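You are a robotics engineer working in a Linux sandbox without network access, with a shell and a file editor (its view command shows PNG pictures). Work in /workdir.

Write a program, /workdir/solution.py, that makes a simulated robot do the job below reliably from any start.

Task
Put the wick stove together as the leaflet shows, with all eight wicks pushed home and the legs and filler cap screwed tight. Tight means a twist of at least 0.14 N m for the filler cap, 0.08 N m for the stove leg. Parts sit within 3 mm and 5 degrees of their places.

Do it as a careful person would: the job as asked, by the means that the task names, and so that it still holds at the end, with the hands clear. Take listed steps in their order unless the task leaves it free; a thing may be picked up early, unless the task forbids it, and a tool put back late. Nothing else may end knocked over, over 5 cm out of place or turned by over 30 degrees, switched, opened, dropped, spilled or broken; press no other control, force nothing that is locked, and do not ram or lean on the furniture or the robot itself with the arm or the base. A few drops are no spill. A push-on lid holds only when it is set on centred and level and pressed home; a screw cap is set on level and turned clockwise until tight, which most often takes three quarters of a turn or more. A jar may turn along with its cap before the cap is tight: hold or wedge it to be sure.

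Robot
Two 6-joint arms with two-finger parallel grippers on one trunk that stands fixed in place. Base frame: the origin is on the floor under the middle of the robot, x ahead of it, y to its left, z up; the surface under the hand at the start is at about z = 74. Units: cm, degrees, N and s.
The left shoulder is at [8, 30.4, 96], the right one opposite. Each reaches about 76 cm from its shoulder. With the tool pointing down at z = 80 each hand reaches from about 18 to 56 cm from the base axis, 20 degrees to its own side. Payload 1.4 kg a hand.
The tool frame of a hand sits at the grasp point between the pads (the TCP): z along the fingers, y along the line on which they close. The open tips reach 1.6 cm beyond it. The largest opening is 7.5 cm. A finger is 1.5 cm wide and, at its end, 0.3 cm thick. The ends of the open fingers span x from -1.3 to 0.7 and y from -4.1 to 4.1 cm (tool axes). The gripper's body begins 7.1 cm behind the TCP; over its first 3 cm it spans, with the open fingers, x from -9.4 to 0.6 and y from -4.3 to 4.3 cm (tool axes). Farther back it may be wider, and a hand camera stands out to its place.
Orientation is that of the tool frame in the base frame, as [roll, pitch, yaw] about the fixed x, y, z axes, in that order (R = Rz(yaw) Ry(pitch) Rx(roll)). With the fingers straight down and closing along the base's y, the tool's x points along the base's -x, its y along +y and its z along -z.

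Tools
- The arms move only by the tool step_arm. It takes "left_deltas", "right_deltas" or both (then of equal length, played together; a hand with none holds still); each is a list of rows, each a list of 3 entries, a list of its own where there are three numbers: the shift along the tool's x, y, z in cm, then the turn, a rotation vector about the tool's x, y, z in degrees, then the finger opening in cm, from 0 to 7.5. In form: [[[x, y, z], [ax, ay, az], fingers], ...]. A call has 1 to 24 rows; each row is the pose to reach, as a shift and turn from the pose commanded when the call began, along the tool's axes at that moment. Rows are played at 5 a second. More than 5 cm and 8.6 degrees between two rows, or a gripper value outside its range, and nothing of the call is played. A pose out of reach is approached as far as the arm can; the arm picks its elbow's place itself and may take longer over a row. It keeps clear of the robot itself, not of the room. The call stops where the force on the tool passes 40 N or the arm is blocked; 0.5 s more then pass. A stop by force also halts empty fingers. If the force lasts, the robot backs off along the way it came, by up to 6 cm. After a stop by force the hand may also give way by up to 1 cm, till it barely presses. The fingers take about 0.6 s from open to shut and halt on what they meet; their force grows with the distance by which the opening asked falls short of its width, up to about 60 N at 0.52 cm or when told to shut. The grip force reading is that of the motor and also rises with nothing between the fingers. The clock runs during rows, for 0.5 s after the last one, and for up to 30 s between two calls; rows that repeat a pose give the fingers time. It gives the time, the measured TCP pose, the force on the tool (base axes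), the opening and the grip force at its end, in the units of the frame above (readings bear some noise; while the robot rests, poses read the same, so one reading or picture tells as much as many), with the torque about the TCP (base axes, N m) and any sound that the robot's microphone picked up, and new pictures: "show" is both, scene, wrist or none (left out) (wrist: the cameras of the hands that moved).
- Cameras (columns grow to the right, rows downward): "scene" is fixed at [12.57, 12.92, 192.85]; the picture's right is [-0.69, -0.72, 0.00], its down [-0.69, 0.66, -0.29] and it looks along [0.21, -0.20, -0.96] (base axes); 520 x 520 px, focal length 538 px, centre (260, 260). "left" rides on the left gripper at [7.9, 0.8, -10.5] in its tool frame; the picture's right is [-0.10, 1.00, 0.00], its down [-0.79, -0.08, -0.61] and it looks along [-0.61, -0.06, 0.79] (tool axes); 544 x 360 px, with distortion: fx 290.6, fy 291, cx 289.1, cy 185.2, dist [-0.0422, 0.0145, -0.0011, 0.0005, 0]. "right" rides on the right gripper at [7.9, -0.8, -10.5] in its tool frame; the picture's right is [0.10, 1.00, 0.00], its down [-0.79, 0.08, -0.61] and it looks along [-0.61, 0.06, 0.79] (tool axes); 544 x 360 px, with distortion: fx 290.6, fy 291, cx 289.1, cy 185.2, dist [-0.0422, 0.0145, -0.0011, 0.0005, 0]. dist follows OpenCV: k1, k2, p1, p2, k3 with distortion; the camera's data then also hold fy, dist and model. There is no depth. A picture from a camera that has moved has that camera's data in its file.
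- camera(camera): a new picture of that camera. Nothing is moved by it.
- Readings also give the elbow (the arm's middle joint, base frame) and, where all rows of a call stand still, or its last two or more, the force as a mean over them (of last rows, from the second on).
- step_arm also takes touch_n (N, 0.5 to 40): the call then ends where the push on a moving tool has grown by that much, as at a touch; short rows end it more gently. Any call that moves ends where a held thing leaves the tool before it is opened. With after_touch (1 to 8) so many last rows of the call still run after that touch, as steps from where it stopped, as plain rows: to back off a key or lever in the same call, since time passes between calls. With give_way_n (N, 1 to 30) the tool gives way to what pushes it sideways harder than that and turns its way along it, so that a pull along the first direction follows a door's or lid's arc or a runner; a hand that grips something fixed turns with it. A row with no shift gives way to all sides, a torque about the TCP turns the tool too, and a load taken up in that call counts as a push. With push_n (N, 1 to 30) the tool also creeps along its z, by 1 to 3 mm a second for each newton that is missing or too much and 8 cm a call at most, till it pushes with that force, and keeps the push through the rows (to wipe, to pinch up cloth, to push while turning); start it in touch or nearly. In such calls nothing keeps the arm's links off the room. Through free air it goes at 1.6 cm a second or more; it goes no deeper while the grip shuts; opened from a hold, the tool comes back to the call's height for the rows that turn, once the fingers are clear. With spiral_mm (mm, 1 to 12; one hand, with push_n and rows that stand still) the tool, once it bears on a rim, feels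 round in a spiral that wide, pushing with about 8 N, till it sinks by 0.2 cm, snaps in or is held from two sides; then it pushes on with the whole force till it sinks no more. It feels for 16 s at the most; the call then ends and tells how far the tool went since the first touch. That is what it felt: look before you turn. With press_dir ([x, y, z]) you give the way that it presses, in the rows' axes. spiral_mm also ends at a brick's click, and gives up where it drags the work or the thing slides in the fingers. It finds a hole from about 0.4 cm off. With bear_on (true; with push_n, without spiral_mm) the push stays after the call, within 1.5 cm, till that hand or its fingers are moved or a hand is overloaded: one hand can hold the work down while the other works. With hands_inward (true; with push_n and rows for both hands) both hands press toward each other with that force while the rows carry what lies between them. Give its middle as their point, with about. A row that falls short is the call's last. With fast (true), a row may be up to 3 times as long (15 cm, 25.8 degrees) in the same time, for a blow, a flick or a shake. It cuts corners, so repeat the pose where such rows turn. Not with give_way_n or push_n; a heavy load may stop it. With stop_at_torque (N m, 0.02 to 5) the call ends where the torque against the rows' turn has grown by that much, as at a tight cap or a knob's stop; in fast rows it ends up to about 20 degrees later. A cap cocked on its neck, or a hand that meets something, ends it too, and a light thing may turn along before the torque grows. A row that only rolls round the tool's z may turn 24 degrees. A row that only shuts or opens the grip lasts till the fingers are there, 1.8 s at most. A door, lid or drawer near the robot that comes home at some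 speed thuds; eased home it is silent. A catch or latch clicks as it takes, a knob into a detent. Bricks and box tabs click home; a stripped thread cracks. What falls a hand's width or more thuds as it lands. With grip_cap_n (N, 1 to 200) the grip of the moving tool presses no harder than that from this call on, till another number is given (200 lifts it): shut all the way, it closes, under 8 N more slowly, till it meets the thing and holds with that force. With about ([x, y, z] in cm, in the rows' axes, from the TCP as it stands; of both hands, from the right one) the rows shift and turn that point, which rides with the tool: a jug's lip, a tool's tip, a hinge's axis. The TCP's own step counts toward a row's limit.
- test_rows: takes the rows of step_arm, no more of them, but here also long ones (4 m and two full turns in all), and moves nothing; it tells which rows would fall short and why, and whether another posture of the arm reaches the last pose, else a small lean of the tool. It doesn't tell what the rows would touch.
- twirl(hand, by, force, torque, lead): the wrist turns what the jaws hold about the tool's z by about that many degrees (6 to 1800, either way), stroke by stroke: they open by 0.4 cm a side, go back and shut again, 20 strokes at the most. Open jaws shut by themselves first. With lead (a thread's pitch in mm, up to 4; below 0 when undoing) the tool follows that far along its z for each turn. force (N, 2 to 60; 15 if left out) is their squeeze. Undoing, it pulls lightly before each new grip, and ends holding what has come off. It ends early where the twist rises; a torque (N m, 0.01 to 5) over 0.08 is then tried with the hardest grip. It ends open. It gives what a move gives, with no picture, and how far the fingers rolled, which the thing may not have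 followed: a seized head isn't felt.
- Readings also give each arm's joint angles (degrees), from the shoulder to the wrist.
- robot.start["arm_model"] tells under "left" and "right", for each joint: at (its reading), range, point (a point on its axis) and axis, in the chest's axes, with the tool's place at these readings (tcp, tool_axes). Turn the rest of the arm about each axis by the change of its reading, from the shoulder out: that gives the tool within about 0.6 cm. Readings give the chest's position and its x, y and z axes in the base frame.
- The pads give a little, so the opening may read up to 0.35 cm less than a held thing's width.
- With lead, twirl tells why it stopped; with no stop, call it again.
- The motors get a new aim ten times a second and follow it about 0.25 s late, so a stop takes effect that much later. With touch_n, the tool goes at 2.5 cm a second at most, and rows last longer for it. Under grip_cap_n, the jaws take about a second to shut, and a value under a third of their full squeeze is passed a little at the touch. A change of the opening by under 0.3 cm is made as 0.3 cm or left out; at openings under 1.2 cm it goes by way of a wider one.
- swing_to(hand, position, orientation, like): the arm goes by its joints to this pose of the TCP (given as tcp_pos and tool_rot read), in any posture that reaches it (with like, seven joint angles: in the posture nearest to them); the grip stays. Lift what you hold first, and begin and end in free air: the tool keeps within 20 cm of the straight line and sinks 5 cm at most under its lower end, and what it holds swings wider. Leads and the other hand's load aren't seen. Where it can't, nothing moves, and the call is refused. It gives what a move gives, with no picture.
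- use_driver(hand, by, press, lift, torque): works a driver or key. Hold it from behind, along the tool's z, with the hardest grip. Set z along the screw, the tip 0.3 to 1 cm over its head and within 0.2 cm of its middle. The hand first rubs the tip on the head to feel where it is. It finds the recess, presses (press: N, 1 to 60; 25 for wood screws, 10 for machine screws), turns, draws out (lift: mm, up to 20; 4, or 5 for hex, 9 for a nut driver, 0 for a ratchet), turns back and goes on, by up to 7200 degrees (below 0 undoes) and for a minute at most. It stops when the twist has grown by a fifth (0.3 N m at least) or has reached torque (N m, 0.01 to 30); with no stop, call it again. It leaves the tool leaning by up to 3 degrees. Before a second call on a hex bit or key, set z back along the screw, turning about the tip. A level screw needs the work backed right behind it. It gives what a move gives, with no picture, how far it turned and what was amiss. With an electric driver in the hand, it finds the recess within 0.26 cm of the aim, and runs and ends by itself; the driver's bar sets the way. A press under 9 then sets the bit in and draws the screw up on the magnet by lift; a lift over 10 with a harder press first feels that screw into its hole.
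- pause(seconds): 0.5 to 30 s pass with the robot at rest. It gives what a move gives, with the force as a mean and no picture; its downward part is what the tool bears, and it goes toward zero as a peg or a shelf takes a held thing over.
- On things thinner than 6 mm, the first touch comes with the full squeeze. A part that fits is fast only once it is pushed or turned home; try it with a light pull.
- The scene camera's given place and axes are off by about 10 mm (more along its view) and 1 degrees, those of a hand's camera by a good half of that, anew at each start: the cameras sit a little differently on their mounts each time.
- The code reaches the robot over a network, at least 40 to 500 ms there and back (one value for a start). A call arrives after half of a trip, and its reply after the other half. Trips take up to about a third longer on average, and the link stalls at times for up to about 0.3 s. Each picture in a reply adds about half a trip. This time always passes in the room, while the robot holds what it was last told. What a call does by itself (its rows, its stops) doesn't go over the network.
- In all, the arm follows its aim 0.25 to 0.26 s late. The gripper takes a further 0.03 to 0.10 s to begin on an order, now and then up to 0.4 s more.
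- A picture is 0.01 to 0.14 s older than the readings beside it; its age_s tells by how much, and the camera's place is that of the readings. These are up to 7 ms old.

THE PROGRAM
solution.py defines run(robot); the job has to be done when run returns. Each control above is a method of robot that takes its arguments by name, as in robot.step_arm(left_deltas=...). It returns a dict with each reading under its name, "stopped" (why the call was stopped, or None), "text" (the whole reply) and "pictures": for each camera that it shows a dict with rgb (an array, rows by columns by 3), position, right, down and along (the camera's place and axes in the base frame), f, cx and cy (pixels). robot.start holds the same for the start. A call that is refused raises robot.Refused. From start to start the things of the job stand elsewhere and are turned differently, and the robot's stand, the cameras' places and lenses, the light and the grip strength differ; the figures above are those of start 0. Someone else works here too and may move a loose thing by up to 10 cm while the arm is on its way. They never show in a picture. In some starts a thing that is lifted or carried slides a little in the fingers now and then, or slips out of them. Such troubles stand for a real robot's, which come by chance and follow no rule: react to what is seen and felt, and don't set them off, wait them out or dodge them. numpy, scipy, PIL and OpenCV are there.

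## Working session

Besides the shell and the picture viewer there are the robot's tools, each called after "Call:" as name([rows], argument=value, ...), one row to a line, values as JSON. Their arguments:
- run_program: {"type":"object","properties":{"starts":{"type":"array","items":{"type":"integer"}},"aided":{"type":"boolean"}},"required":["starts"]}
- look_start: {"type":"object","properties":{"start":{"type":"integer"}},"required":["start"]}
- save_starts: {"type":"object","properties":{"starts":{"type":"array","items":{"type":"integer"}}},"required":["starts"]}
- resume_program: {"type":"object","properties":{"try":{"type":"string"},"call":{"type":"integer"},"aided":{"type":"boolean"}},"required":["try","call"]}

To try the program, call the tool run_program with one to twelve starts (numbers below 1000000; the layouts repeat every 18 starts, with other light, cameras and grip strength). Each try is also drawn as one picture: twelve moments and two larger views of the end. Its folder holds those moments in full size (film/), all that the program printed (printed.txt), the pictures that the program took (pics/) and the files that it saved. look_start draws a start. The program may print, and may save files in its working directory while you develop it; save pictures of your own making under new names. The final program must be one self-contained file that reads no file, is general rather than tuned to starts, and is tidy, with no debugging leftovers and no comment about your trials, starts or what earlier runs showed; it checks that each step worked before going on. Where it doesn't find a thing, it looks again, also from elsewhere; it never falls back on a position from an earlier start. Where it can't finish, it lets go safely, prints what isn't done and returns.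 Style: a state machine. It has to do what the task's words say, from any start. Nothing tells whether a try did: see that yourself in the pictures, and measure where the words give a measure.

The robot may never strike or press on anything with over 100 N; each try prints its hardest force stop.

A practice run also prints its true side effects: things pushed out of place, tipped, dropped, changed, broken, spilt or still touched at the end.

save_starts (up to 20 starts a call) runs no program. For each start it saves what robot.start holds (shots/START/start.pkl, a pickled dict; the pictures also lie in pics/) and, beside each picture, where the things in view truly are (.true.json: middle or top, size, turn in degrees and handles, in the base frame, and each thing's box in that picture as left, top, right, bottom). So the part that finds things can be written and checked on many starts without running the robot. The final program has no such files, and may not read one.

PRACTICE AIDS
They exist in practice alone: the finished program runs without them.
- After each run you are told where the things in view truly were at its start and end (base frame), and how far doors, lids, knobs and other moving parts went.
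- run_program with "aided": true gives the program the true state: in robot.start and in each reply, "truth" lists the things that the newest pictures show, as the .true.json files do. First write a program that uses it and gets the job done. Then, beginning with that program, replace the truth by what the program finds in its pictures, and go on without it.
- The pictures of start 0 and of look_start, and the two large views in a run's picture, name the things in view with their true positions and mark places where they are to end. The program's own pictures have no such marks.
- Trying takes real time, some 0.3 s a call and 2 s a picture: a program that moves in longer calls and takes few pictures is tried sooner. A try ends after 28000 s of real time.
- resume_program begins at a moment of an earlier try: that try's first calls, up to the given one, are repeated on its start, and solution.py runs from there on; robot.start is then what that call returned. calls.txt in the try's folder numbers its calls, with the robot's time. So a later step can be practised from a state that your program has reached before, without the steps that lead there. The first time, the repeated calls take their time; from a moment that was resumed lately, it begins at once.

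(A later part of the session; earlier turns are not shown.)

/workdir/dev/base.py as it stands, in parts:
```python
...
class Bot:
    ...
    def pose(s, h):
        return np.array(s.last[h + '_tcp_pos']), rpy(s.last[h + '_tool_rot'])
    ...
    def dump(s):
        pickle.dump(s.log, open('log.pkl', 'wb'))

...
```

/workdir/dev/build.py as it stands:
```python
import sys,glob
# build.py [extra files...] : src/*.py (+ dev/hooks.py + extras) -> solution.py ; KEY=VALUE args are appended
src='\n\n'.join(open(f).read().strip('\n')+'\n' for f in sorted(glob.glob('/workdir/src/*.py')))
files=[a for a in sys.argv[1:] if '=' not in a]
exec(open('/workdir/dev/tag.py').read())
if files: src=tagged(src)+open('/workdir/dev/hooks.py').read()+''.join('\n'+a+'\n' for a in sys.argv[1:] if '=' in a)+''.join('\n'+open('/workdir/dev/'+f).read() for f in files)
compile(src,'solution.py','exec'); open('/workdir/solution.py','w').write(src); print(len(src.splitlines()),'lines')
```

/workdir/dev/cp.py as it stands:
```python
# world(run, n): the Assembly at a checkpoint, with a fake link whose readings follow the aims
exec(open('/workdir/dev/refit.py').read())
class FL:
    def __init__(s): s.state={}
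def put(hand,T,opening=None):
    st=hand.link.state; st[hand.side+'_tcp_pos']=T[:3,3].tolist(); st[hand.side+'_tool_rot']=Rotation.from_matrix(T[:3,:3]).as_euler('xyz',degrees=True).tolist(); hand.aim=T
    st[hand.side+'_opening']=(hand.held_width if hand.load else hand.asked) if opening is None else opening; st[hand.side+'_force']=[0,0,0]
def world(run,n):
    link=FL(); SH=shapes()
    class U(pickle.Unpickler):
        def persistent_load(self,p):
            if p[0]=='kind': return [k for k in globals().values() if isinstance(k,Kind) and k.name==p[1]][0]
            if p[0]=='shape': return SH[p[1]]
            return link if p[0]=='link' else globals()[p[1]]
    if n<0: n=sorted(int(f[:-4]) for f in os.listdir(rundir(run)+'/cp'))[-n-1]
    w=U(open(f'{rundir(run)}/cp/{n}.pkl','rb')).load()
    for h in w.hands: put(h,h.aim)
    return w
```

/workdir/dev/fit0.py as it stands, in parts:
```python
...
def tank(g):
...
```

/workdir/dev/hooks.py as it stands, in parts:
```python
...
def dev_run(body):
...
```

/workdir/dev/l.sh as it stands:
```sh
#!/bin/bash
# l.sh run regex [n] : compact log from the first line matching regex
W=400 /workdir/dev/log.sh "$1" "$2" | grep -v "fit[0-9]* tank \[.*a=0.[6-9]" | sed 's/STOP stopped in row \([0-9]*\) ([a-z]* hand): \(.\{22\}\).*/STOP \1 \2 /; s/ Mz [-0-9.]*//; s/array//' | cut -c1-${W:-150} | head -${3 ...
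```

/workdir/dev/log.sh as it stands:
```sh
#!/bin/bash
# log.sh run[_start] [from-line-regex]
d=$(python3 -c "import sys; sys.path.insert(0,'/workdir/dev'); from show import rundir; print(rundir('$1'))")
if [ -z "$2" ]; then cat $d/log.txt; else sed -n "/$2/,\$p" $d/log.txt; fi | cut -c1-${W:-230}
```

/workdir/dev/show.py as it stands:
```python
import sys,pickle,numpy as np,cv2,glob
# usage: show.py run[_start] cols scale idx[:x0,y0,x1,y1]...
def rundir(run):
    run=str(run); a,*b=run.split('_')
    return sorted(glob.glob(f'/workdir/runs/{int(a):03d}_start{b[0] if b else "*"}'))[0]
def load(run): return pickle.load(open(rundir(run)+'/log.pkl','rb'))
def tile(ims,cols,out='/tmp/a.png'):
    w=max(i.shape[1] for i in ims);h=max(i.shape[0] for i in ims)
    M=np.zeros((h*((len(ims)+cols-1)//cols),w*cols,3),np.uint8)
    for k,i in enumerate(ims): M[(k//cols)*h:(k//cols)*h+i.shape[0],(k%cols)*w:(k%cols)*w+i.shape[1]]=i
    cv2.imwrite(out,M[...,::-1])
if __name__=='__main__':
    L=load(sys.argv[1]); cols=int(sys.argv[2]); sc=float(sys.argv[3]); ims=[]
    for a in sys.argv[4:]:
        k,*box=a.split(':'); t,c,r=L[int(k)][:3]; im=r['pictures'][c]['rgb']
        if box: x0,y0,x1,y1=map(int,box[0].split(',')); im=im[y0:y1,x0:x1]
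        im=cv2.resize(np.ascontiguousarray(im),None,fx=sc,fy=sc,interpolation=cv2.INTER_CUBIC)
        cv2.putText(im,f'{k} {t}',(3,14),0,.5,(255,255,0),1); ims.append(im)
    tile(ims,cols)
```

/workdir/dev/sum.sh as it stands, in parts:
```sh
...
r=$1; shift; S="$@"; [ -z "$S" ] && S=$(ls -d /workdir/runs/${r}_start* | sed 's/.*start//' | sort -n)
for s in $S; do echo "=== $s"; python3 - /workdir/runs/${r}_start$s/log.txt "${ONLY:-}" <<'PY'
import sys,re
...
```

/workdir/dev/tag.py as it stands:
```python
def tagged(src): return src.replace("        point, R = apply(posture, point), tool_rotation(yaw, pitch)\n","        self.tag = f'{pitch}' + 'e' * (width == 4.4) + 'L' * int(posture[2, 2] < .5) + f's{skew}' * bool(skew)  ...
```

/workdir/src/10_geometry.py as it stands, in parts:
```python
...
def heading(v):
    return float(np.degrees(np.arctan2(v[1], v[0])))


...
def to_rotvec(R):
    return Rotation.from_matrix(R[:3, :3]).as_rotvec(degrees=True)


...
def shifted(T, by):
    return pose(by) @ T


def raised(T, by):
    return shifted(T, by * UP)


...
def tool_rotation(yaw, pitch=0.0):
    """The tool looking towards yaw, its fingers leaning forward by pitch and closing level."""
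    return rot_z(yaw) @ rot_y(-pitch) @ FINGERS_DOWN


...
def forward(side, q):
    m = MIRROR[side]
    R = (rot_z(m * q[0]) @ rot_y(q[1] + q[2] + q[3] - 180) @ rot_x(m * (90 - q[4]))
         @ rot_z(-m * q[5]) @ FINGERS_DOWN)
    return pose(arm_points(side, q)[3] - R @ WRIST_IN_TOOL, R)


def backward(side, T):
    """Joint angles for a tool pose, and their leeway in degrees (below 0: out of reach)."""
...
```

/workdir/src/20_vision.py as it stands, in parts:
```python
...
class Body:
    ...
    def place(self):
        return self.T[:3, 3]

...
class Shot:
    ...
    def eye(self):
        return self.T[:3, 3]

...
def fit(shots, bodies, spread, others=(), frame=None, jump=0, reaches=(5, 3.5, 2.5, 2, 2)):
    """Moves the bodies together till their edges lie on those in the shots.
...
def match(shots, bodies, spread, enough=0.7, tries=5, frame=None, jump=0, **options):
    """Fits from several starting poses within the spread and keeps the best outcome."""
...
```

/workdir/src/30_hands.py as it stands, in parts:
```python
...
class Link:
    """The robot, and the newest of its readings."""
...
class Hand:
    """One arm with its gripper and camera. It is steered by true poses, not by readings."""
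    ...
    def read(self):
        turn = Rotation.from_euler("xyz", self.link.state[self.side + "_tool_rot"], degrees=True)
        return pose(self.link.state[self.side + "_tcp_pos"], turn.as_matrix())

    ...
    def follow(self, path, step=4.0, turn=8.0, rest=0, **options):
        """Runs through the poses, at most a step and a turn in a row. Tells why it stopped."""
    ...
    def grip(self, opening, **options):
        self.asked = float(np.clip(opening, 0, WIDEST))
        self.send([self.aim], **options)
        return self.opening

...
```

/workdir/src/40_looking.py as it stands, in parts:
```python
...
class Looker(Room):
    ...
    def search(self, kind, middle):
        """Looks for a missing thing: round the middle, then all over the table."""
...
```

View /tmp/a.png

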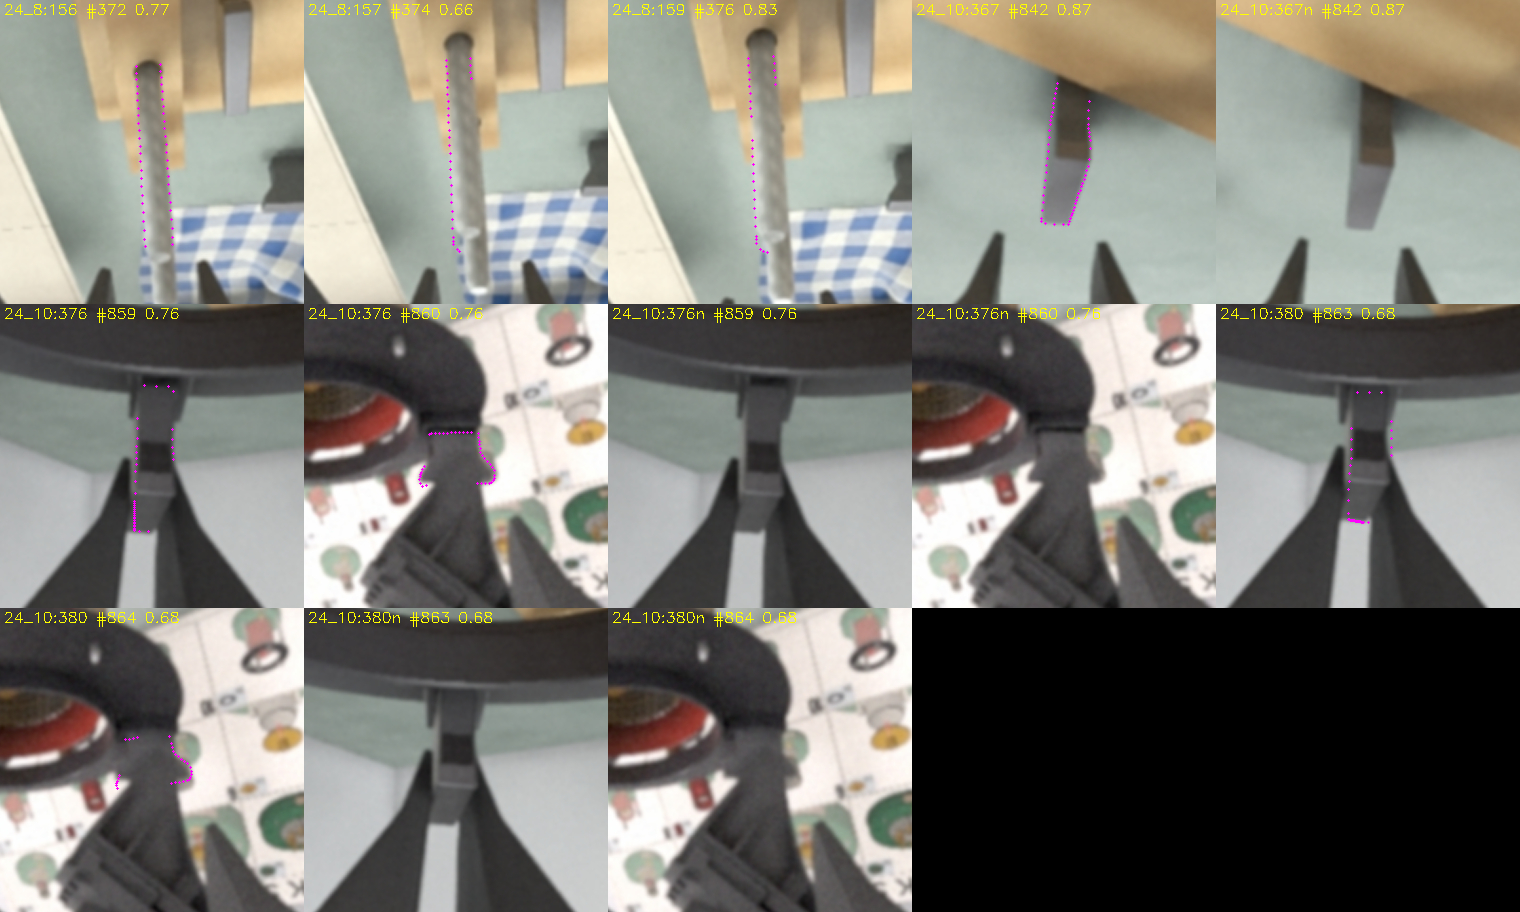

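```bash
cd /workdir && cat > dev/pecks.py <<'E'
# pecks.py run regex-of-kind : per peck: last OFF before probe, probe drop, force, fits and OFF after
import sys,re,glob
num,*s=sys.argv[1].split('_')
for d in sorted(glob.glob(f'/workdir/runs/{int(num):03d}_start{s[0] if s else "*"}')):
    L=open(d+'/log.txt').read().split('\n'); kind=''; z=0; off=''; wait=None
    for l in L:
        if l.startswith('-- '):
            kind=l[3:]
            if re.search(sys.argv[2],kind) and kind.startswith(('release','fasten','press')): print('     =>',d[-2:],re.sub(r'array|\s+',' ',kind)[:70])
        if not(kind.startswith('insert') and re.search(sys.argv[2],kind)): continue
        m=re.match(r'#(\d+) t\d+ . (\d+)x (\S+)cm .*> (\S+),(\S+),(\S+) F (\S+)',l)
        if m:
            if int(m[2])>=8 and float(m[3])>1.1: wait=f"#{m[1]} {off} at {m[4]},{m[5]},{m[6]} drop {z-float(m[6]):.2f} F{m[7].split(',')[2]}"
            z=float(m[6])
        m=re.match(r'\s+fit(\d+) (.*?) \[\d+, \d+\] a=(\S+)',l)
        if m and wait: wait+=f' {m[1]}:{m[3]}'
        if l.strip().startswith('OFF'):
            off=re.sub(r'\s+',' ',l.strip()[4:])
            if wait: print(wait,off); wait=None
        if 'TROUBLE' in l: print(wait or '',l); wait=None
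E
python3 dev/pecks.py 24_10 rest | cut -c1-130; python3 dev/pecks.py 24_11 narrow | cut -c1-130
```

```text
#862 [ 0.13 -0.15 1.49] at 44.20,15.98,97.57 drop 0.97 F4 379:0.52 380:0.68 [ 0.35 0.92 10.1 ]
#875 [0.13 0.13 1.33] at 44.87,16.22,97.53 drop 0.65 F4 392:0.71 [0.54 0.99 3.97]
#892 [ 0.14 -0.01 1.65] at 43.92,15.77,97.64 drop 0.59 F4 407:0.70 [0.36 0.92 2.91]
#903 [0.14 0.14 0.51] at 44.38,15.90,97.48 drop 0.70 F2 416:0.68 [0.15 0.94 5.61]
#917 [ 0.07 -0.04 1.07] at 44.25,15.90,97.59 drop 0.98 F2 430:0.73 [0.25 0.45 3.03]
#933 [ 0.04 -0.13 0.91] at 44.40,16.53,97.83 drop 0.54 F4 442:0.80 [0.48 0.86 2.15]
#946 [ 0.09 -0.05 1.18] at 44.66,16.04,97.86 drop 0.42 F5 454:0.72 [0.61 0.87 1.17]
#956 [0.05 0.08 0.59] at 44.87,16.14,97.82 drop 0.27 F4 463:0.72 [0.51 0.88 2.84]
#976 [0.19 0.02 3.48] at 44.12,16.35,97.77 drop 0.43 F6 479:0.72 [0.48 0.76 5.93]
#986 [ 0.11 -0.14 1.24] at 44.82,16.47,97.60 drop 0.50 F2 488:0.71 [0.35 0.59 6.22]
#1005 [ 0.07 -0.02 0.45] at 44.17,15.86,97.59 drop 0.64 F1 503:0.63 [0.41 0.43 4.05]
#1018 [ 0.12 -0.2 0.83] at 44.48,16.68,97.78 drop 0.49 F2 512:0.79 [0.53 0.62 4.79]
#1032 [0.04 0.21 0.95] at 44.49,15.81,97.80 drop 0.36 F2 524:0.62 525:0.69 526:0.81 [0.47 0.84 3.13]
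 !! TROUBLE the pan rest does not go in
#1047 [ 0.05 -0.04 0.89] at 44.12,15.99,97.47 drop 0.79 F4 536:0.70 [0.07 0.42 2.49]
#1057 [0.1 0.08 1.11] at 44.43,15.92,97.35 drop 0.65 F3 545:0.63 [0.22 0.51 3.94]
#1070 [0.05 0.17 0.98] at 44.09,16.13,97.43 drop 0.83 F-0 557:0.60 558:0.70 [0.35 0.85 9.82]
#1085 [0.09 0.02 1.22] at 44.87,16.53,97.53 drop 0.49 F2 570:0.65 [0.38 0.99 4.68]
#1102 [ 0.16 -0.13 0.87] at 43.95,15.49,97.60 drop 0.46 F6 585:0.66 [0.35 0.95 2.05]
#1123 [ 0.14 -0.02 2.19] at 44.06,16.02,97.65 drop 0.54 F4 600:0.74 [0.2 0.9 3.16]
#1138 [ 0.11 -0.1 1.01] at 43.98,15.37,97.60 drop 0.47 F6 612:0.72 [0.4 0.93 2.82]
#1161 [ 0.39 -0.17 1.32] at 44.57,15.88,97.45 drop 0.79 F2 627:0.50 628:0.61 629:0.69 [ 0.85 0.56 18.11]
#1178 [0.1 0.14 0.33] at 44.11,16.25,97.80 drop 0.36 F6 644:0.70 [0.39 0.73 4.43]
#1192 [0.09 0.05 1.41] at 44.79,16.46,97.56 drop 0.45 F1 656:0.66 [0.32 0.63 5.9 ]
#1209 [ 0.07 -0.11 1.03] at 44.21,15.84,97.53 drop 0.55 F5 668:0.66 [0.46 0.43 2.86]
#1224 [ 0.13 -0.03 0.49] at 44.21,16.74,97.84 drop 0.78 F6 680:0.73 [0.44 0.72 4.66]
#1236 [ 0.2 -0.09 0.59] at 44.39,15.79,97.41 drop 0.60 F3 689:0.67 [0.51 0.38 3.11]
 !! TROUBLE the pan rest does not go in
#1264 [ 0.07 -0.03 1.38] at 44.62,15.68,96.03 drop 1.19 F-2 704:0.70 705:0.90 706:0.90 !! TROUBLE the pan rest is not seen in the 
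#1276 [0.13 0.07 0.52] at 44.68,15.73,96.06 drop 1.25 F-2 716:0.55 717:0.60 718:0.87 [ 0.56 -0.01 7.63]
     => 10 release pan rest ( ([ 0.1 , -0.07, -0.27]), 4)
#1309 [0.13 0.05 1.31] at 43.21,1.43,96.97 drop 1.29 F3 733:0.91 [ 0.06 -0.19 1.58]
     => 10 release pan rest ( ([ 0.11, 14.4 , -0.17]), 0)
#1352 [ 0.05 -0.03 0.36] at 31.84,9.59,95.25 drop 1.16 F-2 749:1.00 750:1.00 751:1.00 !! TROUBLE the pan rest is not seen in the f
#1364 [0.08 0.1 0.71] at 31.75,9.47,95.17 drop 1.23 F-1 761:1.00 [ 0.23 -0.04 1.5 ]
     => 10 release pan rest ( ([ 0.08, 0.12, -0.17]), 1)
#497 [0.04 0.02 0.23] at 48.50,8.71,93.41 drop 1.33 F-0 220:0.76 [ 0.12 -0.05 0.36]
#504 [0.15 0.04 0.26] at 48.44,8.98,91.73 drop 0.69 F6 226:0.88 [0.32 0.78 0.98]
#511 [0.15 0.09 0.52] at 48.64,8.86,91.74 drop 0.56 F5 232:0.83 [0.26 0.84 0.19]
#524 [0.13 0.16 0.58] at 48.11,9.24,91.73 drop 0.66 F6 244:0.91 [0.25 0.8 0.64]
#542 [0.07 0.15 0.32] at 48.54,8.88,91.70 drop 0.54 F6 259:0.89 [0.13 0.8 0.66]
#552 [ 0.17 -0.1 0.35] at 48.04,9.21,91.70 drop 0.65 F6 268:0.88 [0.5 0.8 1.59]
#562 [0.17 0.16 0.53] at 48.22,9.31,91.70 drop 0.69 F7 277:0.91 [0.16 0.79 0.43]
#575 [0.1 0.06 0.07] at 48.52,8.81,91.77 drop 0.44 F5 289:0.89 [0.51 0.79 1.52]
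#593 [ 0.09 -0.03 0.39] at 48.80,8.60,91.69 drop 0.65 F9 301:0.84 [0.1 0.83 1.14]
#609 [0.18 0.11 0.07] at 48.05,9.35,91.74 drop 0.31 F8 313:0.91 [0.31 0.79 0.46]
#623 [ 0.08 -0.02 0.21] at 48.75,8.95,91.71 drop 0.48 F8 325:0.86 [0.08 0.81 0.74]
#637 [0.12 0.06 0.08] at 48.09,9.15,91.78 drop 0.63 F5 337:0.90 [0.67 0.77 1.28]
#647 [0.07 0.05 0.34] at 48.31,9.31,91.70 drop 0.45 F10 346:0.93 [0.09 0.79 0.39]
#660 [ 0.12 -0.01 0.18] at 48.53,8.52,91.85 drop 0.53 F4 358:0.83 [0.53 0.81 0.96]
 !! TROUBLE the narrow sleeve does not go in
#673 [0.13 0.46 0.78] at 48.23,8.91,93.15 drop 1.43 F-0 368:0.82 [ 0.18 -0.33 1.04]
#680 [ 0.13 -0.36 0.56] at 48.35,8.82,91.20 drop 1.12 F1 374:0.78 [0.1 0.05 0.09]
     => 11 release narrow sleeve ( ([ 0.09, -0.11, -0.1 ]), 0)
```

```bash
cd /workdir && W=140 dev/l.sh 24_12 "THING tank" 45; grep -h "EV \(wide\|narrow\|casing\)" runs/024_start{8,11,13,14}/log.txt | awk '$3>20||$4>20' | head -30
```

```text
THING tank [59.19  1.01 79.  ] 0 2
THING board of the ring [57.77 29.16 75.1 ] 0 0
THING board of the wicks [ 59.57 -27.08  75.2 ] 0 0
THING leaflet [81.18 -0.76 89.3 ] 0 -4
THING rack [ 45.57 -26.73  76.75] 0 0
THING leg [45.26 38.85 82.  ] 0 0
THING leg [45.27 33.05 82.  ] 0 0
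THING leg [45.27 27.25 82.  ] 0 0
THING casing [ 69.41 -31.43  81.15] 2 0
THING wide sleeve [ 68.08 -18.51  79.92] 0 0
THING narrow sleeve [43.45  1.69 77.58] 1 0
THING flame spreader [ 54.54 -24.92  76.3 ] 0 0
THING top ring [62.64 29.13 76.93] 0 0
THING filler cap [49.74 46.48 74.82] 0 0
THING pan rest [ 53.34 -44.67  75.52] 0 54
THING pan rest [ 46.69 -47.2   75.52] 0 12
-- arrange  
   PLAN narrow sleeve [43.44  1.64 74.09] 5s left 10 5.2 0.0 
-- pick_up  
#57 t131 l 20x 57.0cm 78d > 43.42,2.78,83.83 F -7,4,-1 o 6.85  
   fit39 narrow sleeve [58] a=0.71 n=120 d=0.06,-0.07,0.16 r=0.4,-0.0,-0.0
#59 t134 l 5x 3.0cm 0d > 43.40,2.65,80.93 F 0,0,2 o 6.85  
#60 t136 l 6x 0.0cm 0d > 43.41,2.64,80.74 F 2,-1,0 o 6.85  
#61 t138 l 1x 0.0cm 0d > 43.43,2.67,80.76 F 0,-0,-0 o 5.14  
#62 t140 l 3x 3.0cm 0d > 43.30,2.75,83.62 F -1,1,-2 o 5.14  
-- stop_over  
#63 t143 l 9x 20.3cm 15d > 48.13,22.55,83.78 F 9,-2,-1 o 5.14  
   fit40 narrow sleeve [64] a=0.97 n=96 d=0.07,0.05,0.03 r=0.5,-0.1,-0.9
#65 t145 l 3x 1.7cm 1d > 48.08,22.56,82.23 F -9,1,0 o 5.14  
#66 t147 l 4x 1.1cm 0d > 48.11,22.56,81.44 F -3,1,6 o 5.14  
#67 t148 l 1x 0.4cm 0d > 48.12,22.57,81.49 F -1,0,2 o 5.14  
#68 t149 l 1x 0.0cm 0d > 48.12,22.56,81.49 F -0,-0,2 o 6.85  
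#69 t151 l 3x 3.5cm 0d > 48.08,22.59,84.75 F -1,0,-2 o 6.85  
-- arrange  
#70 t154 l 8x 21.1cm 17d > 51.10,1.77,84.48 F 3,-0,0 o 3.74  
#72 t157 l 5x 3.0cm 0d > 51.04,1.60,81.64 F -1,1,1 o 3.74  
#73 t160 l 6x 0.0cm 0d > 51.04,1.55,81.53 F -0,0,0 o 3.74  
#74 t161 l 1x 0.0cm 0d > 51.02,1.53,81.54 F -1,1,1 o 2.12  
#75 t165 l 16x 11.0cm 0d > 41.79,1.23,81.42 F 9,-3,0 o 2.12  
#76 t166 l 1x 1.8cm 4d > 41.98,1.24,81.37 F -5,6,-1 o 2.12  
#77 t168 l 1x 0.0cm 0d > 41.93,1.24,81.40 F 3,-2,-1 o 3.74  
#78 t170 l 4x 5.0cm 0d > 41.82,1.28,86.33 F 1,-0,-2 o 3.74  
#79 t172 l 5x 11.6cm 9d > 42.50,5.94,96.93 F -5,4,-3 o 7.5  
== checkpoint 80 0 done real 434s cpu 96s
-- fetch filler cap 
   EV casing 22 0.70@49,-23 0.18@50,-26 0.16@47,-21 0.14@52,-23 5.3s
   EV wide sleeve 22 0.34@51,-10 0.21@18,-13 0.20@47,-11 0.20@22,15 16.9s
   EV wide sleeve 22 0.40@61,34 0.35@49,13 0.35@44,54 0.33@20,-19 207.5s
   EV narrow sleeve 22 0.62@23,13 0.27@20,16 0.24@22,-12 0.21@53,-11 8.5s
   EV wide sleeve 3 0.15@51,45 0.14@65,35 0.12@67,37 0.12@62,47 0.3s
   EV wide sleeve 3 0.48@59,37 0.42@48,34 0.42@48,37 0.26@50,28 2.0s
   EV wide sleeve 3 0.22@47,51 0.16@70,49 0.15@66,37 0.15@67,48 0.3s
   EV wide sleeve 3 0.39@52,38 0.39@59,35 0.33@52,30 0.31@52,27 1.6s
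   EV wide sleeve 3 0.22@64,48 0.17@61,48 0.15@51,41 0.11@43,37 0.7s
   EV wide sleeve 3 0.36@61,34 0.36@58,35 0.26@64,36 0.24@43,36 1.9s
   EV wide sleeve 3 0.12@72,46 0.11@67,47 0.11@51,41 0.10@60,21 0.2s
   EV wide sleeve 3 0.43@51,39 0.30@53,26 0.23@53,29 0.23@68,47 1.2s
   EV wide sleeve 3 0.20@49,33 0.13@47,35 0.11@44,49 0.10@61,31 0.5s
   EV wide sleeve 3 0.38@55,29 0.35@51,37 0.34@59,32 0.33@63,33 1.6s
   EV wide sleeve 3 0.17@52,41 0.13@64,37 0.10@51,19 0.09@52,32 0.2s
   EV wide sleeve 3 0.54@53,22 0.38@67,38 0.32@59,38 0.30@52,25 1.1s
   EV wide sleeve 3 0.13@48,14 0.10@57,20 0.09@54,23 0.09@49,35 0.3s
   EV wide sleeve 3 0.37@55,26 0.29@55,31 0.29@55,20 0.27@52,33 1.1s
   EV casing 22 0.49@62,-40 0.19@59,-41 0.15@64,-39 0.14@60,-38 5.3s
   EV wide sleeve 22 0.24@74,-23 0.18@41,42 0.18@50,-8 0.18@72,-16 16.5s
   EV wide sleeve 22 0.41@65,10 0.38@73,-17 0.35@62,-47 0.35@73,-20 194.8s
   EV narrow sleeve 22 0.64@53,-9 0.22@43,43 0.20@74,-28 0.20@74,-21 7.9s
   EV wide sleeve 3 0.18@56,-0 0.10@62,-1 0.09@61,3 0.09@56,-3 0.3s
   EV wide sleeve 3 0.28@64,20 0.25@64,16 0.24@60,8 0.21@61,-1 1.7s
   EV wide sleeve 6 0.23@77,34 0.15@42,39 0.15@67,30 0.15@42,26 0.9s
   EV wide sleeve 6 0.33@61,10 0.27@58,23 0.27@61,18 0.26@61,13 10.2s
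   EV wide sleeve 3 0.14@61,3 0.13@56,0 0.12@48,21 0.11@60,6 0.3s
   EV wide sleeve 3 0.29@62,23 0.23@66,15 0.21@60,6 0.20@63,8 1.6s
   EV wide sleeve 6 0.21@41,39 0.17@53,34 0.15@40,36 0.15@41,44 1.1s
   EV wide sleeve 6 0.51@48,17 0.37@34,12 0.30@67,32 0.28@49,28 11.9s
```

```bash
cd /workdir && cat > /tmp/t9.py <<'E'
exec(open('/workdir/dev/cp.py').read())
for run in sys.argv[1:]:
    out=[]
    for n in sorted(int(f[:-4]) for f in os.listdir(rundir(run)+'/cp')):
        w=world(run,n); out.append(f"{n}:{w.tank.place[0]:.1f},{w.tank.place[1]:.1f},{heading(w.tank.T[:3,0]):.0f}")
    print(run,*out)
E
python3 /tmp/t9.py 24_12; W=400 dev/log.sh 24_12 "^#7[59] " | cut -c1-330 | head -8
```

```text
24_12 80:50.4,1.5,8 145:50.4,1.7,8 176:50.2,1.7,8 235:52.8,1.7,-1 257:54.4,1.5,-3 281:55.5,1.5,-7 302:56.2,1.2,-11 318:56.2,1.2,-13 351:56.4,1.0,-13 390:56.3,0.8,-13 420:56.3,0.9,-13 453:56.3,0.9,-13 486:56.3,0.8,-13 516:56.4,0.8,-13 681:56.4,1.0,-13 707:56.4,1.0,-13 751:56.4,1.1,-13 794:56.3,0.9,-13 1003:56.5,0.7,-13 1091:56.6,1.1,-13 1161:56.6,1.2,-13 1193:56.4,1.3,-12 1240:56.7,0.8,-12 1302:56.6,0.9,-12 1380:56.6,0.9,-12 1392:56.6,1.0,-12 1486:56.6,1.0,-12
#75 t165 l 16x 11.0cm 0d > 41.79,1.23,81.42 F 9,-3,0 Mz 0.11 o 2.12  
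#76 t166 l 1x 1.8cm 4d > 41.98,1.24,81.37 F -5,6,-1 Mz 0.03 o 2.12  
#77 t168 l 1x 0.0cm 0d > 41.93,1.24,81.40 F 3,-2,-1 Mz -0.02 o 3.74  
#78 t170 l 4x 5.0cm 0d > 41.82,1.28,86.33 F 1,-0,-2 Mz -0.02 o 3.74  
#79 t172 l 5x 11.6cm 9d > 42.50,5.94,96.93 F -5,4,-3 Mz 0.05 o 7.5  
   fit42 tank [80] a=0.93 n=659 d=0.52,1.00,0.16 r=-0.2,0.0,5.8
== checkpoint 80 0 done real 434s cpu 96s
-- fetch filler cap 
```

```bash
cd /workdir && W=140 dev/l.sh 24_12 "^#2(0[5-9]|1)" 200 | grep -v "fit" | head -32; python3 - <<'E'
import re,glob
for d in sorted(glob.glob('/workdir/runs/02[34]_start*')):
    out=[];st=''
    for l in open(d+'/log.txt'):
        if l.startswith('-- '): st=l.split()[1]; F=0
        m=re.match(r'\s+PLAN wick .*s (\w)\w+ (\S+)',l)
        if m: out.append(m[1]+m[2])
        m=re.match(r'#\d+ .* F \S+,\S+,(\S+)',l)
        if m and st=='press': F=max(F,float(m[1]))
        if 'PUSHED' in l: out[-1]+=f':{float(l.split()[1]):.1f}/{F:.0f}'
    print(d[-7:],*out)
E
```

```text
_start0 r30:-0.1/10 r30:-0.1/9 r30:0.1/5 r30:-0.0/12 r20:-0.1/11 r20:-0.1/9 r20:-0.1/15 r20:-0.1/11
_start1 l30:-0.1/11 l30:-0.1/12 l30:-0.1/10 r40:-0.1/9 r40:0.1/5 r40:-0.1/11 r30:-0.1/9 r30:-0.2/10
_start2 l10:-0.2/16 l20:-0.1/15 r30:-0.1/10 r30:-0.1/10 r30:0.0/12 r30:-0.0/12 r30:-0.1/12 r20:-0.3/9
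_start3 l30:-0.1/10 l30:-0.1/10 r40:-0.1/9 r40:-0.1/10 r30:-0.1/8 r30:-0.1/11 r30:-0.1/10 r30:-0.2/10
_start4 l10:-0.0/15 l10:-0.1/13 l10:-0.0/16 l20:-0.1/12 r40:-0.1/7 r40:-0.1/11 r30:0.1/11 r30:0.0/10
_start5 l10:-0.1/16 l10:-0.1/14 l10:-0.1/20 l10:-0.2/16 l20:-0.1/24 l30:0.0/20 r40:-0.1/9 l40:-0.2/18
_start6 l20:-0.1/10 l20:-0.1/12 l30:-0.1/10 r40:-0.1/11 r40:-0.1/9 r40:0.0/10 r30:-0.0/9 r30:-0.0/8
_start7 l30:-0.1/12 l30:-0.1/13 l30:-0.1/12 r40:-0.1/10 r40:-0.1/10 r40:-0.2/9 r40:-0.1/13 r40:-0.1/12
start10 l10:-0.1/13 l20:-0.1/15 r30:-0.1/11 r30:-0.1/12 r30:-0.1/12 r20:-0.1/12 r20:-0.1/10 r20:-0.1/10
start11 l30:-0.0/12 l30:-0.0/13 l40:-0.2/10 r40:3.5/24:0.5/17:-0.1/9 r40:0.1/5 r40:-0.1/8 r40:-0.2/11 r30:-0.2/11
start12 l40:-0.1/9 l50:3.0/22:1.9/20:1.7/20:0.8/16:-0.2/9 r50:0.0/7 r50:-0.1/7 r40:-0.1/8 r40:-0.1/10 r40:-0.1/10 r40:-0.1/9
start13 l10:-0.2/13 l10:-0.2/9 l10:-0.1/17 l20:-0.0/14 r40:-0.1/8 r40:0.2/11 r40:-0.1/7 r40:-0.2/10
start14 l20:-0.0/16 l20:-0.1/14 l20:-0.0/15 l20:-0.1/12 r40:-0.1/10 r40:-0.1/6 r40 r40:-0.1/11 r40:-0.0/12
start15 l10:-0.1/12 l20:-0.1/14 l10:-0.0/15 l20:-0.2/12 l30:-0.1/18 l30:-0.1/15 r50:0.1/10 r40:-0.1/11
_start8 l10:-0.1/15 l10:-0.1/10 l10:-0.0/23 l10:-0.3/11 l10:-0.1/22 l20:-0.2/17 l30 l30 l30:0.1/6 l40:-0.4/24
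_start9 r30:-0.1/9 r30:-0.1/10 r30:-0.1/11 r30:-0.1/12 r30:-0.1/8 r20:-0.2/9 r20:-0.1/9 r20:-0.2/9
```

```bash
cd /workdir && awk '/^#20[3-9] |^#21/{p=1} p' runs/024_start12/log.txt | grep -v "fit[0-9]* tank" | cut -c1-150 | head -48; python3 dev/pecks.py 24_11 wick | sed -n 7,8p
```

```text
#205 t416 l 2x 1.4cm 0d > 50.56,6.52,95.28 F 0,-1,-1 Mz 0.01 o 0.69  
   PECK
   fit88 filler cap [206] a=0.89 n=151 d=0.13,-0.05,0.15 r=-0.1,-0.1,0.1
   fit89 filler cap [207] a=0.93 n=564 d=0.04,0.01,0.08 r=0.3,0.3,0.0
   fit90 wick [206, 207] a=0.89 n=135 d=0.04,-0.05,0.01 r=-0.1,0.2,0.0
   OFF [0.61 0.07 0.25]
#208 t420 l 2x 0.6cm 0d > 50.36,6.02,95.18 F -0,1,2 Mz -0.02 o 0.69  
   fit91 filler cap [209] a=0.90 n=155 d=0.03,-0.16,0.05 r=-0.1,-0.1,0.1
   fit92 filler cap [210] a=0.93 n=564 d=0.03,0.00,0.08 r=0.3,0.3,0.0
   fit93 wick [209, 210] a=0.93 n=122 d=-0.00,0.02,-0.01 r=0.1,-0.1,-0.0
   OFF [0.24 0.05 0.08]
#211 t424 l 2x 0.2cm 0d > 50.31,5.94,95.13 F 0,1,1 Mz 0.01 o 0.69  
#212 t426 l 6x 0.0cm 0d > 50.28,5.83,95.05 F -0,2,-1 Mz -0.02 o 0.69  
   fit94 filler cap [213] a=0.89 n=164 d=0.02,-0.15,0.13 r=-0.1,-0.1,0.1
   fit95 filler cap [214] a=0.92 n=558 d=0.04,0.01,0.08 r=0.3,0.3,0.0
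   fit96 wick [213, 214] a=0.93 n=123 d=-0.03,0.01,0.00 r=-0.1,-0.1,0.0
   OFF [ 0.1  -0.16  0.11]
#215 t430 l 6x 0.1cm 0d > 50.34,5.81,95.14 F 2,-2,1 Mz -0.03 o 0.69  
#216 t433 l 9x 1.2cm 0d > 50.35,5.84,94.19 F -4,2,2 Mz -0.04 o 0.69  
   fit97 filler cap [217] a=0.87 n=197 d=-0.12,-0.21,0.07 r=-0.1,0.0,0.2
   fit98 filler cap [218] a=0.93 n=545 d=0.05,-0.01,0.09 r=0.3,0.3,0.1
   fit99 wick [217, 218] a=0.93 n=111 d=-0.12,0.05,-0.00 r=0.2,0.5,0.0
   OFF [0.18 0.26 0.3 ]
#219 t437 l 4x 1.1cm 0d touch_=16 > 50.32,5.81,93.13 F -1,1,5 Mz -0.05 o 0.69  
-- press wick (array([ 1.82, -1.82,  0.  ]), 0)
#220 t439 l 6x 0.8cm 1d > 50.40,5.80,92.40 F -2,0,6 Mz 0.0 o 0.69  
#221 t441 l 6x 1.0cm 0d > 50.48,5.83,91.61 F -4,2,6 Mz 0.02 o 0.69  
#222 t443 l 6x 1.0cm 0d > 50.61,5.80,91.06 F -8,4,15 Mz -0.09 o 0.69  
#223 t446 l 6x 1.0cm 0d > 51.28,5.77,90.82 F -13,7,19 Mz -0.06 o 0.69  
#224 t448 l 6x 1.0cm 0d > 51.82,5.61,90.54 F -13,7,22 Mz -0.08 o 0.69  
#225 t450 l 6x 1.0cm 0d > 52.39,5.46,90.17 F -12,8,22 Mz -0.09 o 0.69  
#226 t452 l 6x 1.0cm 0d > 53.00,5.28,89.69 F -14,8,22 Mz -0.12 o 0.69  
   PUSHED 3.0
-- release wick (array([ 1.81, -1.8 ,  0.  ]), 0)
#227 t454 l 2x 4.7cm 9d > 53.46,5.42,90.53 F -11,7,6 Mz -0.08 o 0.69  
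#228 t455 l 1x 0.0cm 0d > 53.14,5.36,89.73 F -3,2,1 Mz 0.03 o 2.21  
#229 t456 l 2x 2.6cm 0d > 53.12,5.34,92.21 F 0,-0,-3 Mz 0.05 o 2.21  
-- inspect wick 
   fit100 filler cap [230] a=0.88 n=547 d=2.49,1.13,0.14 r=0.3,0.5,-8.7
   fit101 filler cap [231] a=0.84 n=198 d=0.03,-0.19,0.15 r=-0.1,-0.1,-0.2
   fit102 filler cap [232] a=0.93 n=534 d=0.08,0.02,0.06 r=0.1,0.1,-0.2
   fit103 wick [231, 232] a=0.80 n=90 d=0.03,-0.02,0.24 r=1.1,0.6,0.0
   INSPECT [0.04 3.24 1.2 ]
#233 t462 r 6x 11.4cm 37d > 35.20,-6.63,96.86 F 2,2,1 Mz 0.04 o 7.5  
   fit104 filler cap [234] a=0.81 n=194 d=0.02,-0.17,0.15 r=-0.1,-0.0,-0.2
   fit105 filler cap [235] a=0.86 n=509 d=0.21,-0.03,0.11 r=0.1,0.1,-0.3
   fit106 wick [234, 235] a=0.81 n=90 d=0.15,-0.07,0.05 r=1.0,0.4,-0.0
   INSPECT [0.17 3.29 1.13]
#251 [ 0.07 -0.05 0.29] at 51.82,8.52,94.06 drop 0.99 F-1 118:0.76 [0.11 0.24 0.37]
     => 11 press wick ( ([0.07, 2.51, 0. ]), 0)
```

```bash
cd /workdir && cat > dev/x6.py <<'E'
# joint stiffness probe
def body(robot):
    link=Link(robot); h=Hand(link,'left'); h.grip(0); rec=[]
    def keep(tag): s=link.state; rec.append((tag,h.aim,h.read,s['left_force'],s['left_moment'],s['left_joint angles']))
    T=pose((54,50,76.5),tool_rotation(40,30)); h.follow([raised(T,22),T],rest=2); keep('free')
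    for d in (1,1.5,2,2.5,3,3.5,4):
        if h.follow([raised(T,-d)],1.0,rest=2): break
        keep(d)
    h.follow([raised(T,-3)],rest=15); keep('long')
    for dy in (1,2): h.follow([shifted(T,(-.4*dy,dy,-3))],1.0,rest=2); keep('y')
    h.follow([raised(T,8)]); pickle.dump(rec,open('rec.pkl','wb'))
run=dev_run(body)
E
python3 dev/build.py x6.py
```

```text
2454 lines
```

Call:
run_program(starts=[0], aided=true)

```text
start 0: the program ran to its end; ended at 22 s after 13 calls; force stops 2, the hardest at 44 N; side effects: none; picture: runs/025_start0/film.png
truly, at the start (base frame, cm): stove tank middle [42.3, 2.2, 79.0], turned -92.0 degrees; cotton wick middle [25.5, -13.7, 80.2], turned -90.0 degrees; cotton wick middle [25.5, -17.2, 80.2], turned -90.0 degrees; cotton wick middle [25.5, -20.7, 80.2], turned -90.0 degrees; cotton wick middle [25.5, -24.2, 80.2], turned -90.0 degrees; cotton wick middle [25.5, -27.7, 80.2], turned -90.0 degrees; cotton wick middle [25.5, -31.2, 80.2], turned -90.0 degrees; cotton wick middle [25.5, -34.7, 80.2], turned -90.0 degrees; cotton wick middle [25.5, -38.2, 80.2], turned -90.0 degrees; narrow pierced sleeve middle [23.5, -0.7, 77.5], turned 111.0 degrees; flame spreader middle [34.5, -24.0, 76.3], turned -90.0 degrees; wide pierced sleeve middle [46.6, -20.2, 79.9], turned -171.0 degrees; burner casing middle [53.5, -41.6, 80.9], turned -56.0 degrees; top ring middle [43.0, 27.7, 77.0], turned -93.0 degrees; pan rest middle [21.0, -20.2, 75.5], turned -42.0 degrees; pan rest middle [21.3, -38.6, 75.5], turned -71.0 degrees
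truly, at the end (base frame, cm): stove tank middle [42.3, 2.2, 79.0], turned -92.0 degrees; cotton wick middle [25.5, -13.7, 80.2], turned -90.0 degrees; cotton wick middle [25.5, -17.2, 80.2], turned -90.0 degrees; cotton wick middle [25.5, -20.7, 80.2], turned -90.0 degrees; cotton wick middle [25.5, -24.2, 80.2], turned -90.0 degrees; cotton wick middle [25.5, -27.7, 80.2], turned -90.0 degrees; cotton wick middle [25.5, -31.2, 80.2], turned -90.0 degrees; cotton wick middle [25.5, -34.7, 80.2], turned -90.0 degrees; cotton wick middle [25.5, -38.2, 80.2], turned -90.0 degrees; narrow pierced sleeve middle [23.5, -0.7, 77.5], turned 111.0 degrees; flame spreader middle [34.5, -24.0, 76.3], turned -90.0 degrees; wide pierced sleeve middle [46.6, -20.2, 79.9], turned -171.0 degrees; burner casing middle [53.5, -41.6, 80.9], turned -56.0 degrees; top ring middle [43.0, 27.7, 77.0], turned -93.0 degrees; pan rest middle [21.0, -20.2, 75.5], turned -42.0 degrees; pan rest middle [21.3, -38.6, 75.5], turned -71.0 degrees
```

```bash
cd /workdir && cat > /tmp/t10.py <<'E'
exec(open('/workdir/dev/lib.py').read())
rec=pickle.load(open(sorted(glob.glob('/workdir/runs/*_start0/rec.pkl'))[-1],'rb'))
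def jac(side,q):
    T=forward(side,q); J=[]
    for d in np.eye(6)*.01:
        B=forward(side,q+d); J.append(np.r_[(B-T)[:3,3]/100/np.radians(.01),to_rotvec(B[:3,:3]@T[:3,:3].T)/.01])
    return np.array(J)
for tag,aim,read,F,M,qq in rec:
    q=backward('left',read)[0]; dq=q-backward('left',aim)[0]; tau=jac('left',q)@np.r_[F,M]
    print(tag,(read-aim)[:3,3].round(2),F,'dq',dq.round(2),'tau',tau.round(2),'k',(tau/np.radians(dq)).round())
E
python3 /tmp/t10.py
```

```text
free [ 0.07 -0.    0.01] [-3.2, -1.5, 1.7] dq [-0.04  0.11 -0.26  0.14 -0.27 -0.19] tau [ 0.11 -0.14  0.79  0.71 -0.   -0.07] k [-156.  -74. -173.  287.    0.   23.]
1 [ 0.04 -0.05  0.12] [-1.0, -0.6, 1.6] dq [-0.02 -0.07 -0.23  0.38 -0.34 -0.24] tau [ 0.13 -0.48  0.04  0.23 -0.01 -0.07] k [-415.  392.   -9.   34.    1.   16.]
1.5 [-0.01 -0.01  0.46] [-1.8, -0.9, 11.9] dq [-0.04 -0.53 -0.24  0.88 -0.2  -0.17] tau [ 0.07 -5.59 -2.77 -0.5   0.09  0.  ] k [-98. 600. 676. -32. -27.  -1.]
2 [-0.03 -0.02  0.85] [-5.0, -2.5, 17.7] dq [-0.05 -1.09 -0.19  1.37 -0.26 -0.26] tau [ 0.19 -7.77 -3.16 -0.13  0.03  0.03] k [-223.  410.  969.   -5.   -8.   -7.]
2.5 [-0.08  0.05  1.21] [-8.9, -4.3, 24.9] dq [-0.09 -1.5  -0.38  2.13 -0.11 -0.28] tau [  0.24 -10.46  -3.64   0.33   0.15  -0.02] k [-149.  400.  553.    9.  -74.    3.]
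3 [-0.15  0.01  1.5 ] [-12.4, -6.2, 30.3] dq [ 0.06 -1.88 -0.47  2.82  0.32 -0.28] tau [  0.45 -12.32  -3.73   0.84   0.2   -0.06] k [430. 376. 456.  17.  36.  13.]
3.5 [-0.3  -0.07  1.56] [-14.4, -6.7, 33.4] dq [ 0.09 -2.05 -0.45  3.41  0.36 -0.27] tau [  0.32 -13.36  -3.77   1.1    0.23  -0.1 ] k [211. 374. 480.  18.  36.  20.]
long [0. 0. 0.] [-3.9, -1.5, 10.2] dq [0. 0. 0. 0. 0. 0.] tau [-0.1  -4.31 -1.5   0.13  0.18 -0.02] k [-inf -inf -inf  inf  inf -inf]
y [ 0.04 -0.76  1.08] [-10.2, -8.3, 34.1] dq [ 0.19 -1.36 -0.66  3.06 -1.8   0.35] tau [  1.87 -14.41  -5.18   0.31  -0.37   0.09] k [577. 605. 448.   6.  12.  14.]
y [ 0.35 -1.58  1.03] [-10.5, -10.8, 33.4] dq [ 0.33 -1.35 -0.63  3.2  -4.1   1.32] tau [  2.95 -13.68  -4.39   0.76  -1.06   0.28] k [513. 579. 399.  14.  15.  12.]/tmp/t10.py:10: RuntimeWarning: divide by zero encountered in divide
  print(tag,(read-aim)[:3,3].round(2),F,'dq',dq.round(2),'tau',tau.round(2),'k',(tau/np.radians(dq)).round())
```

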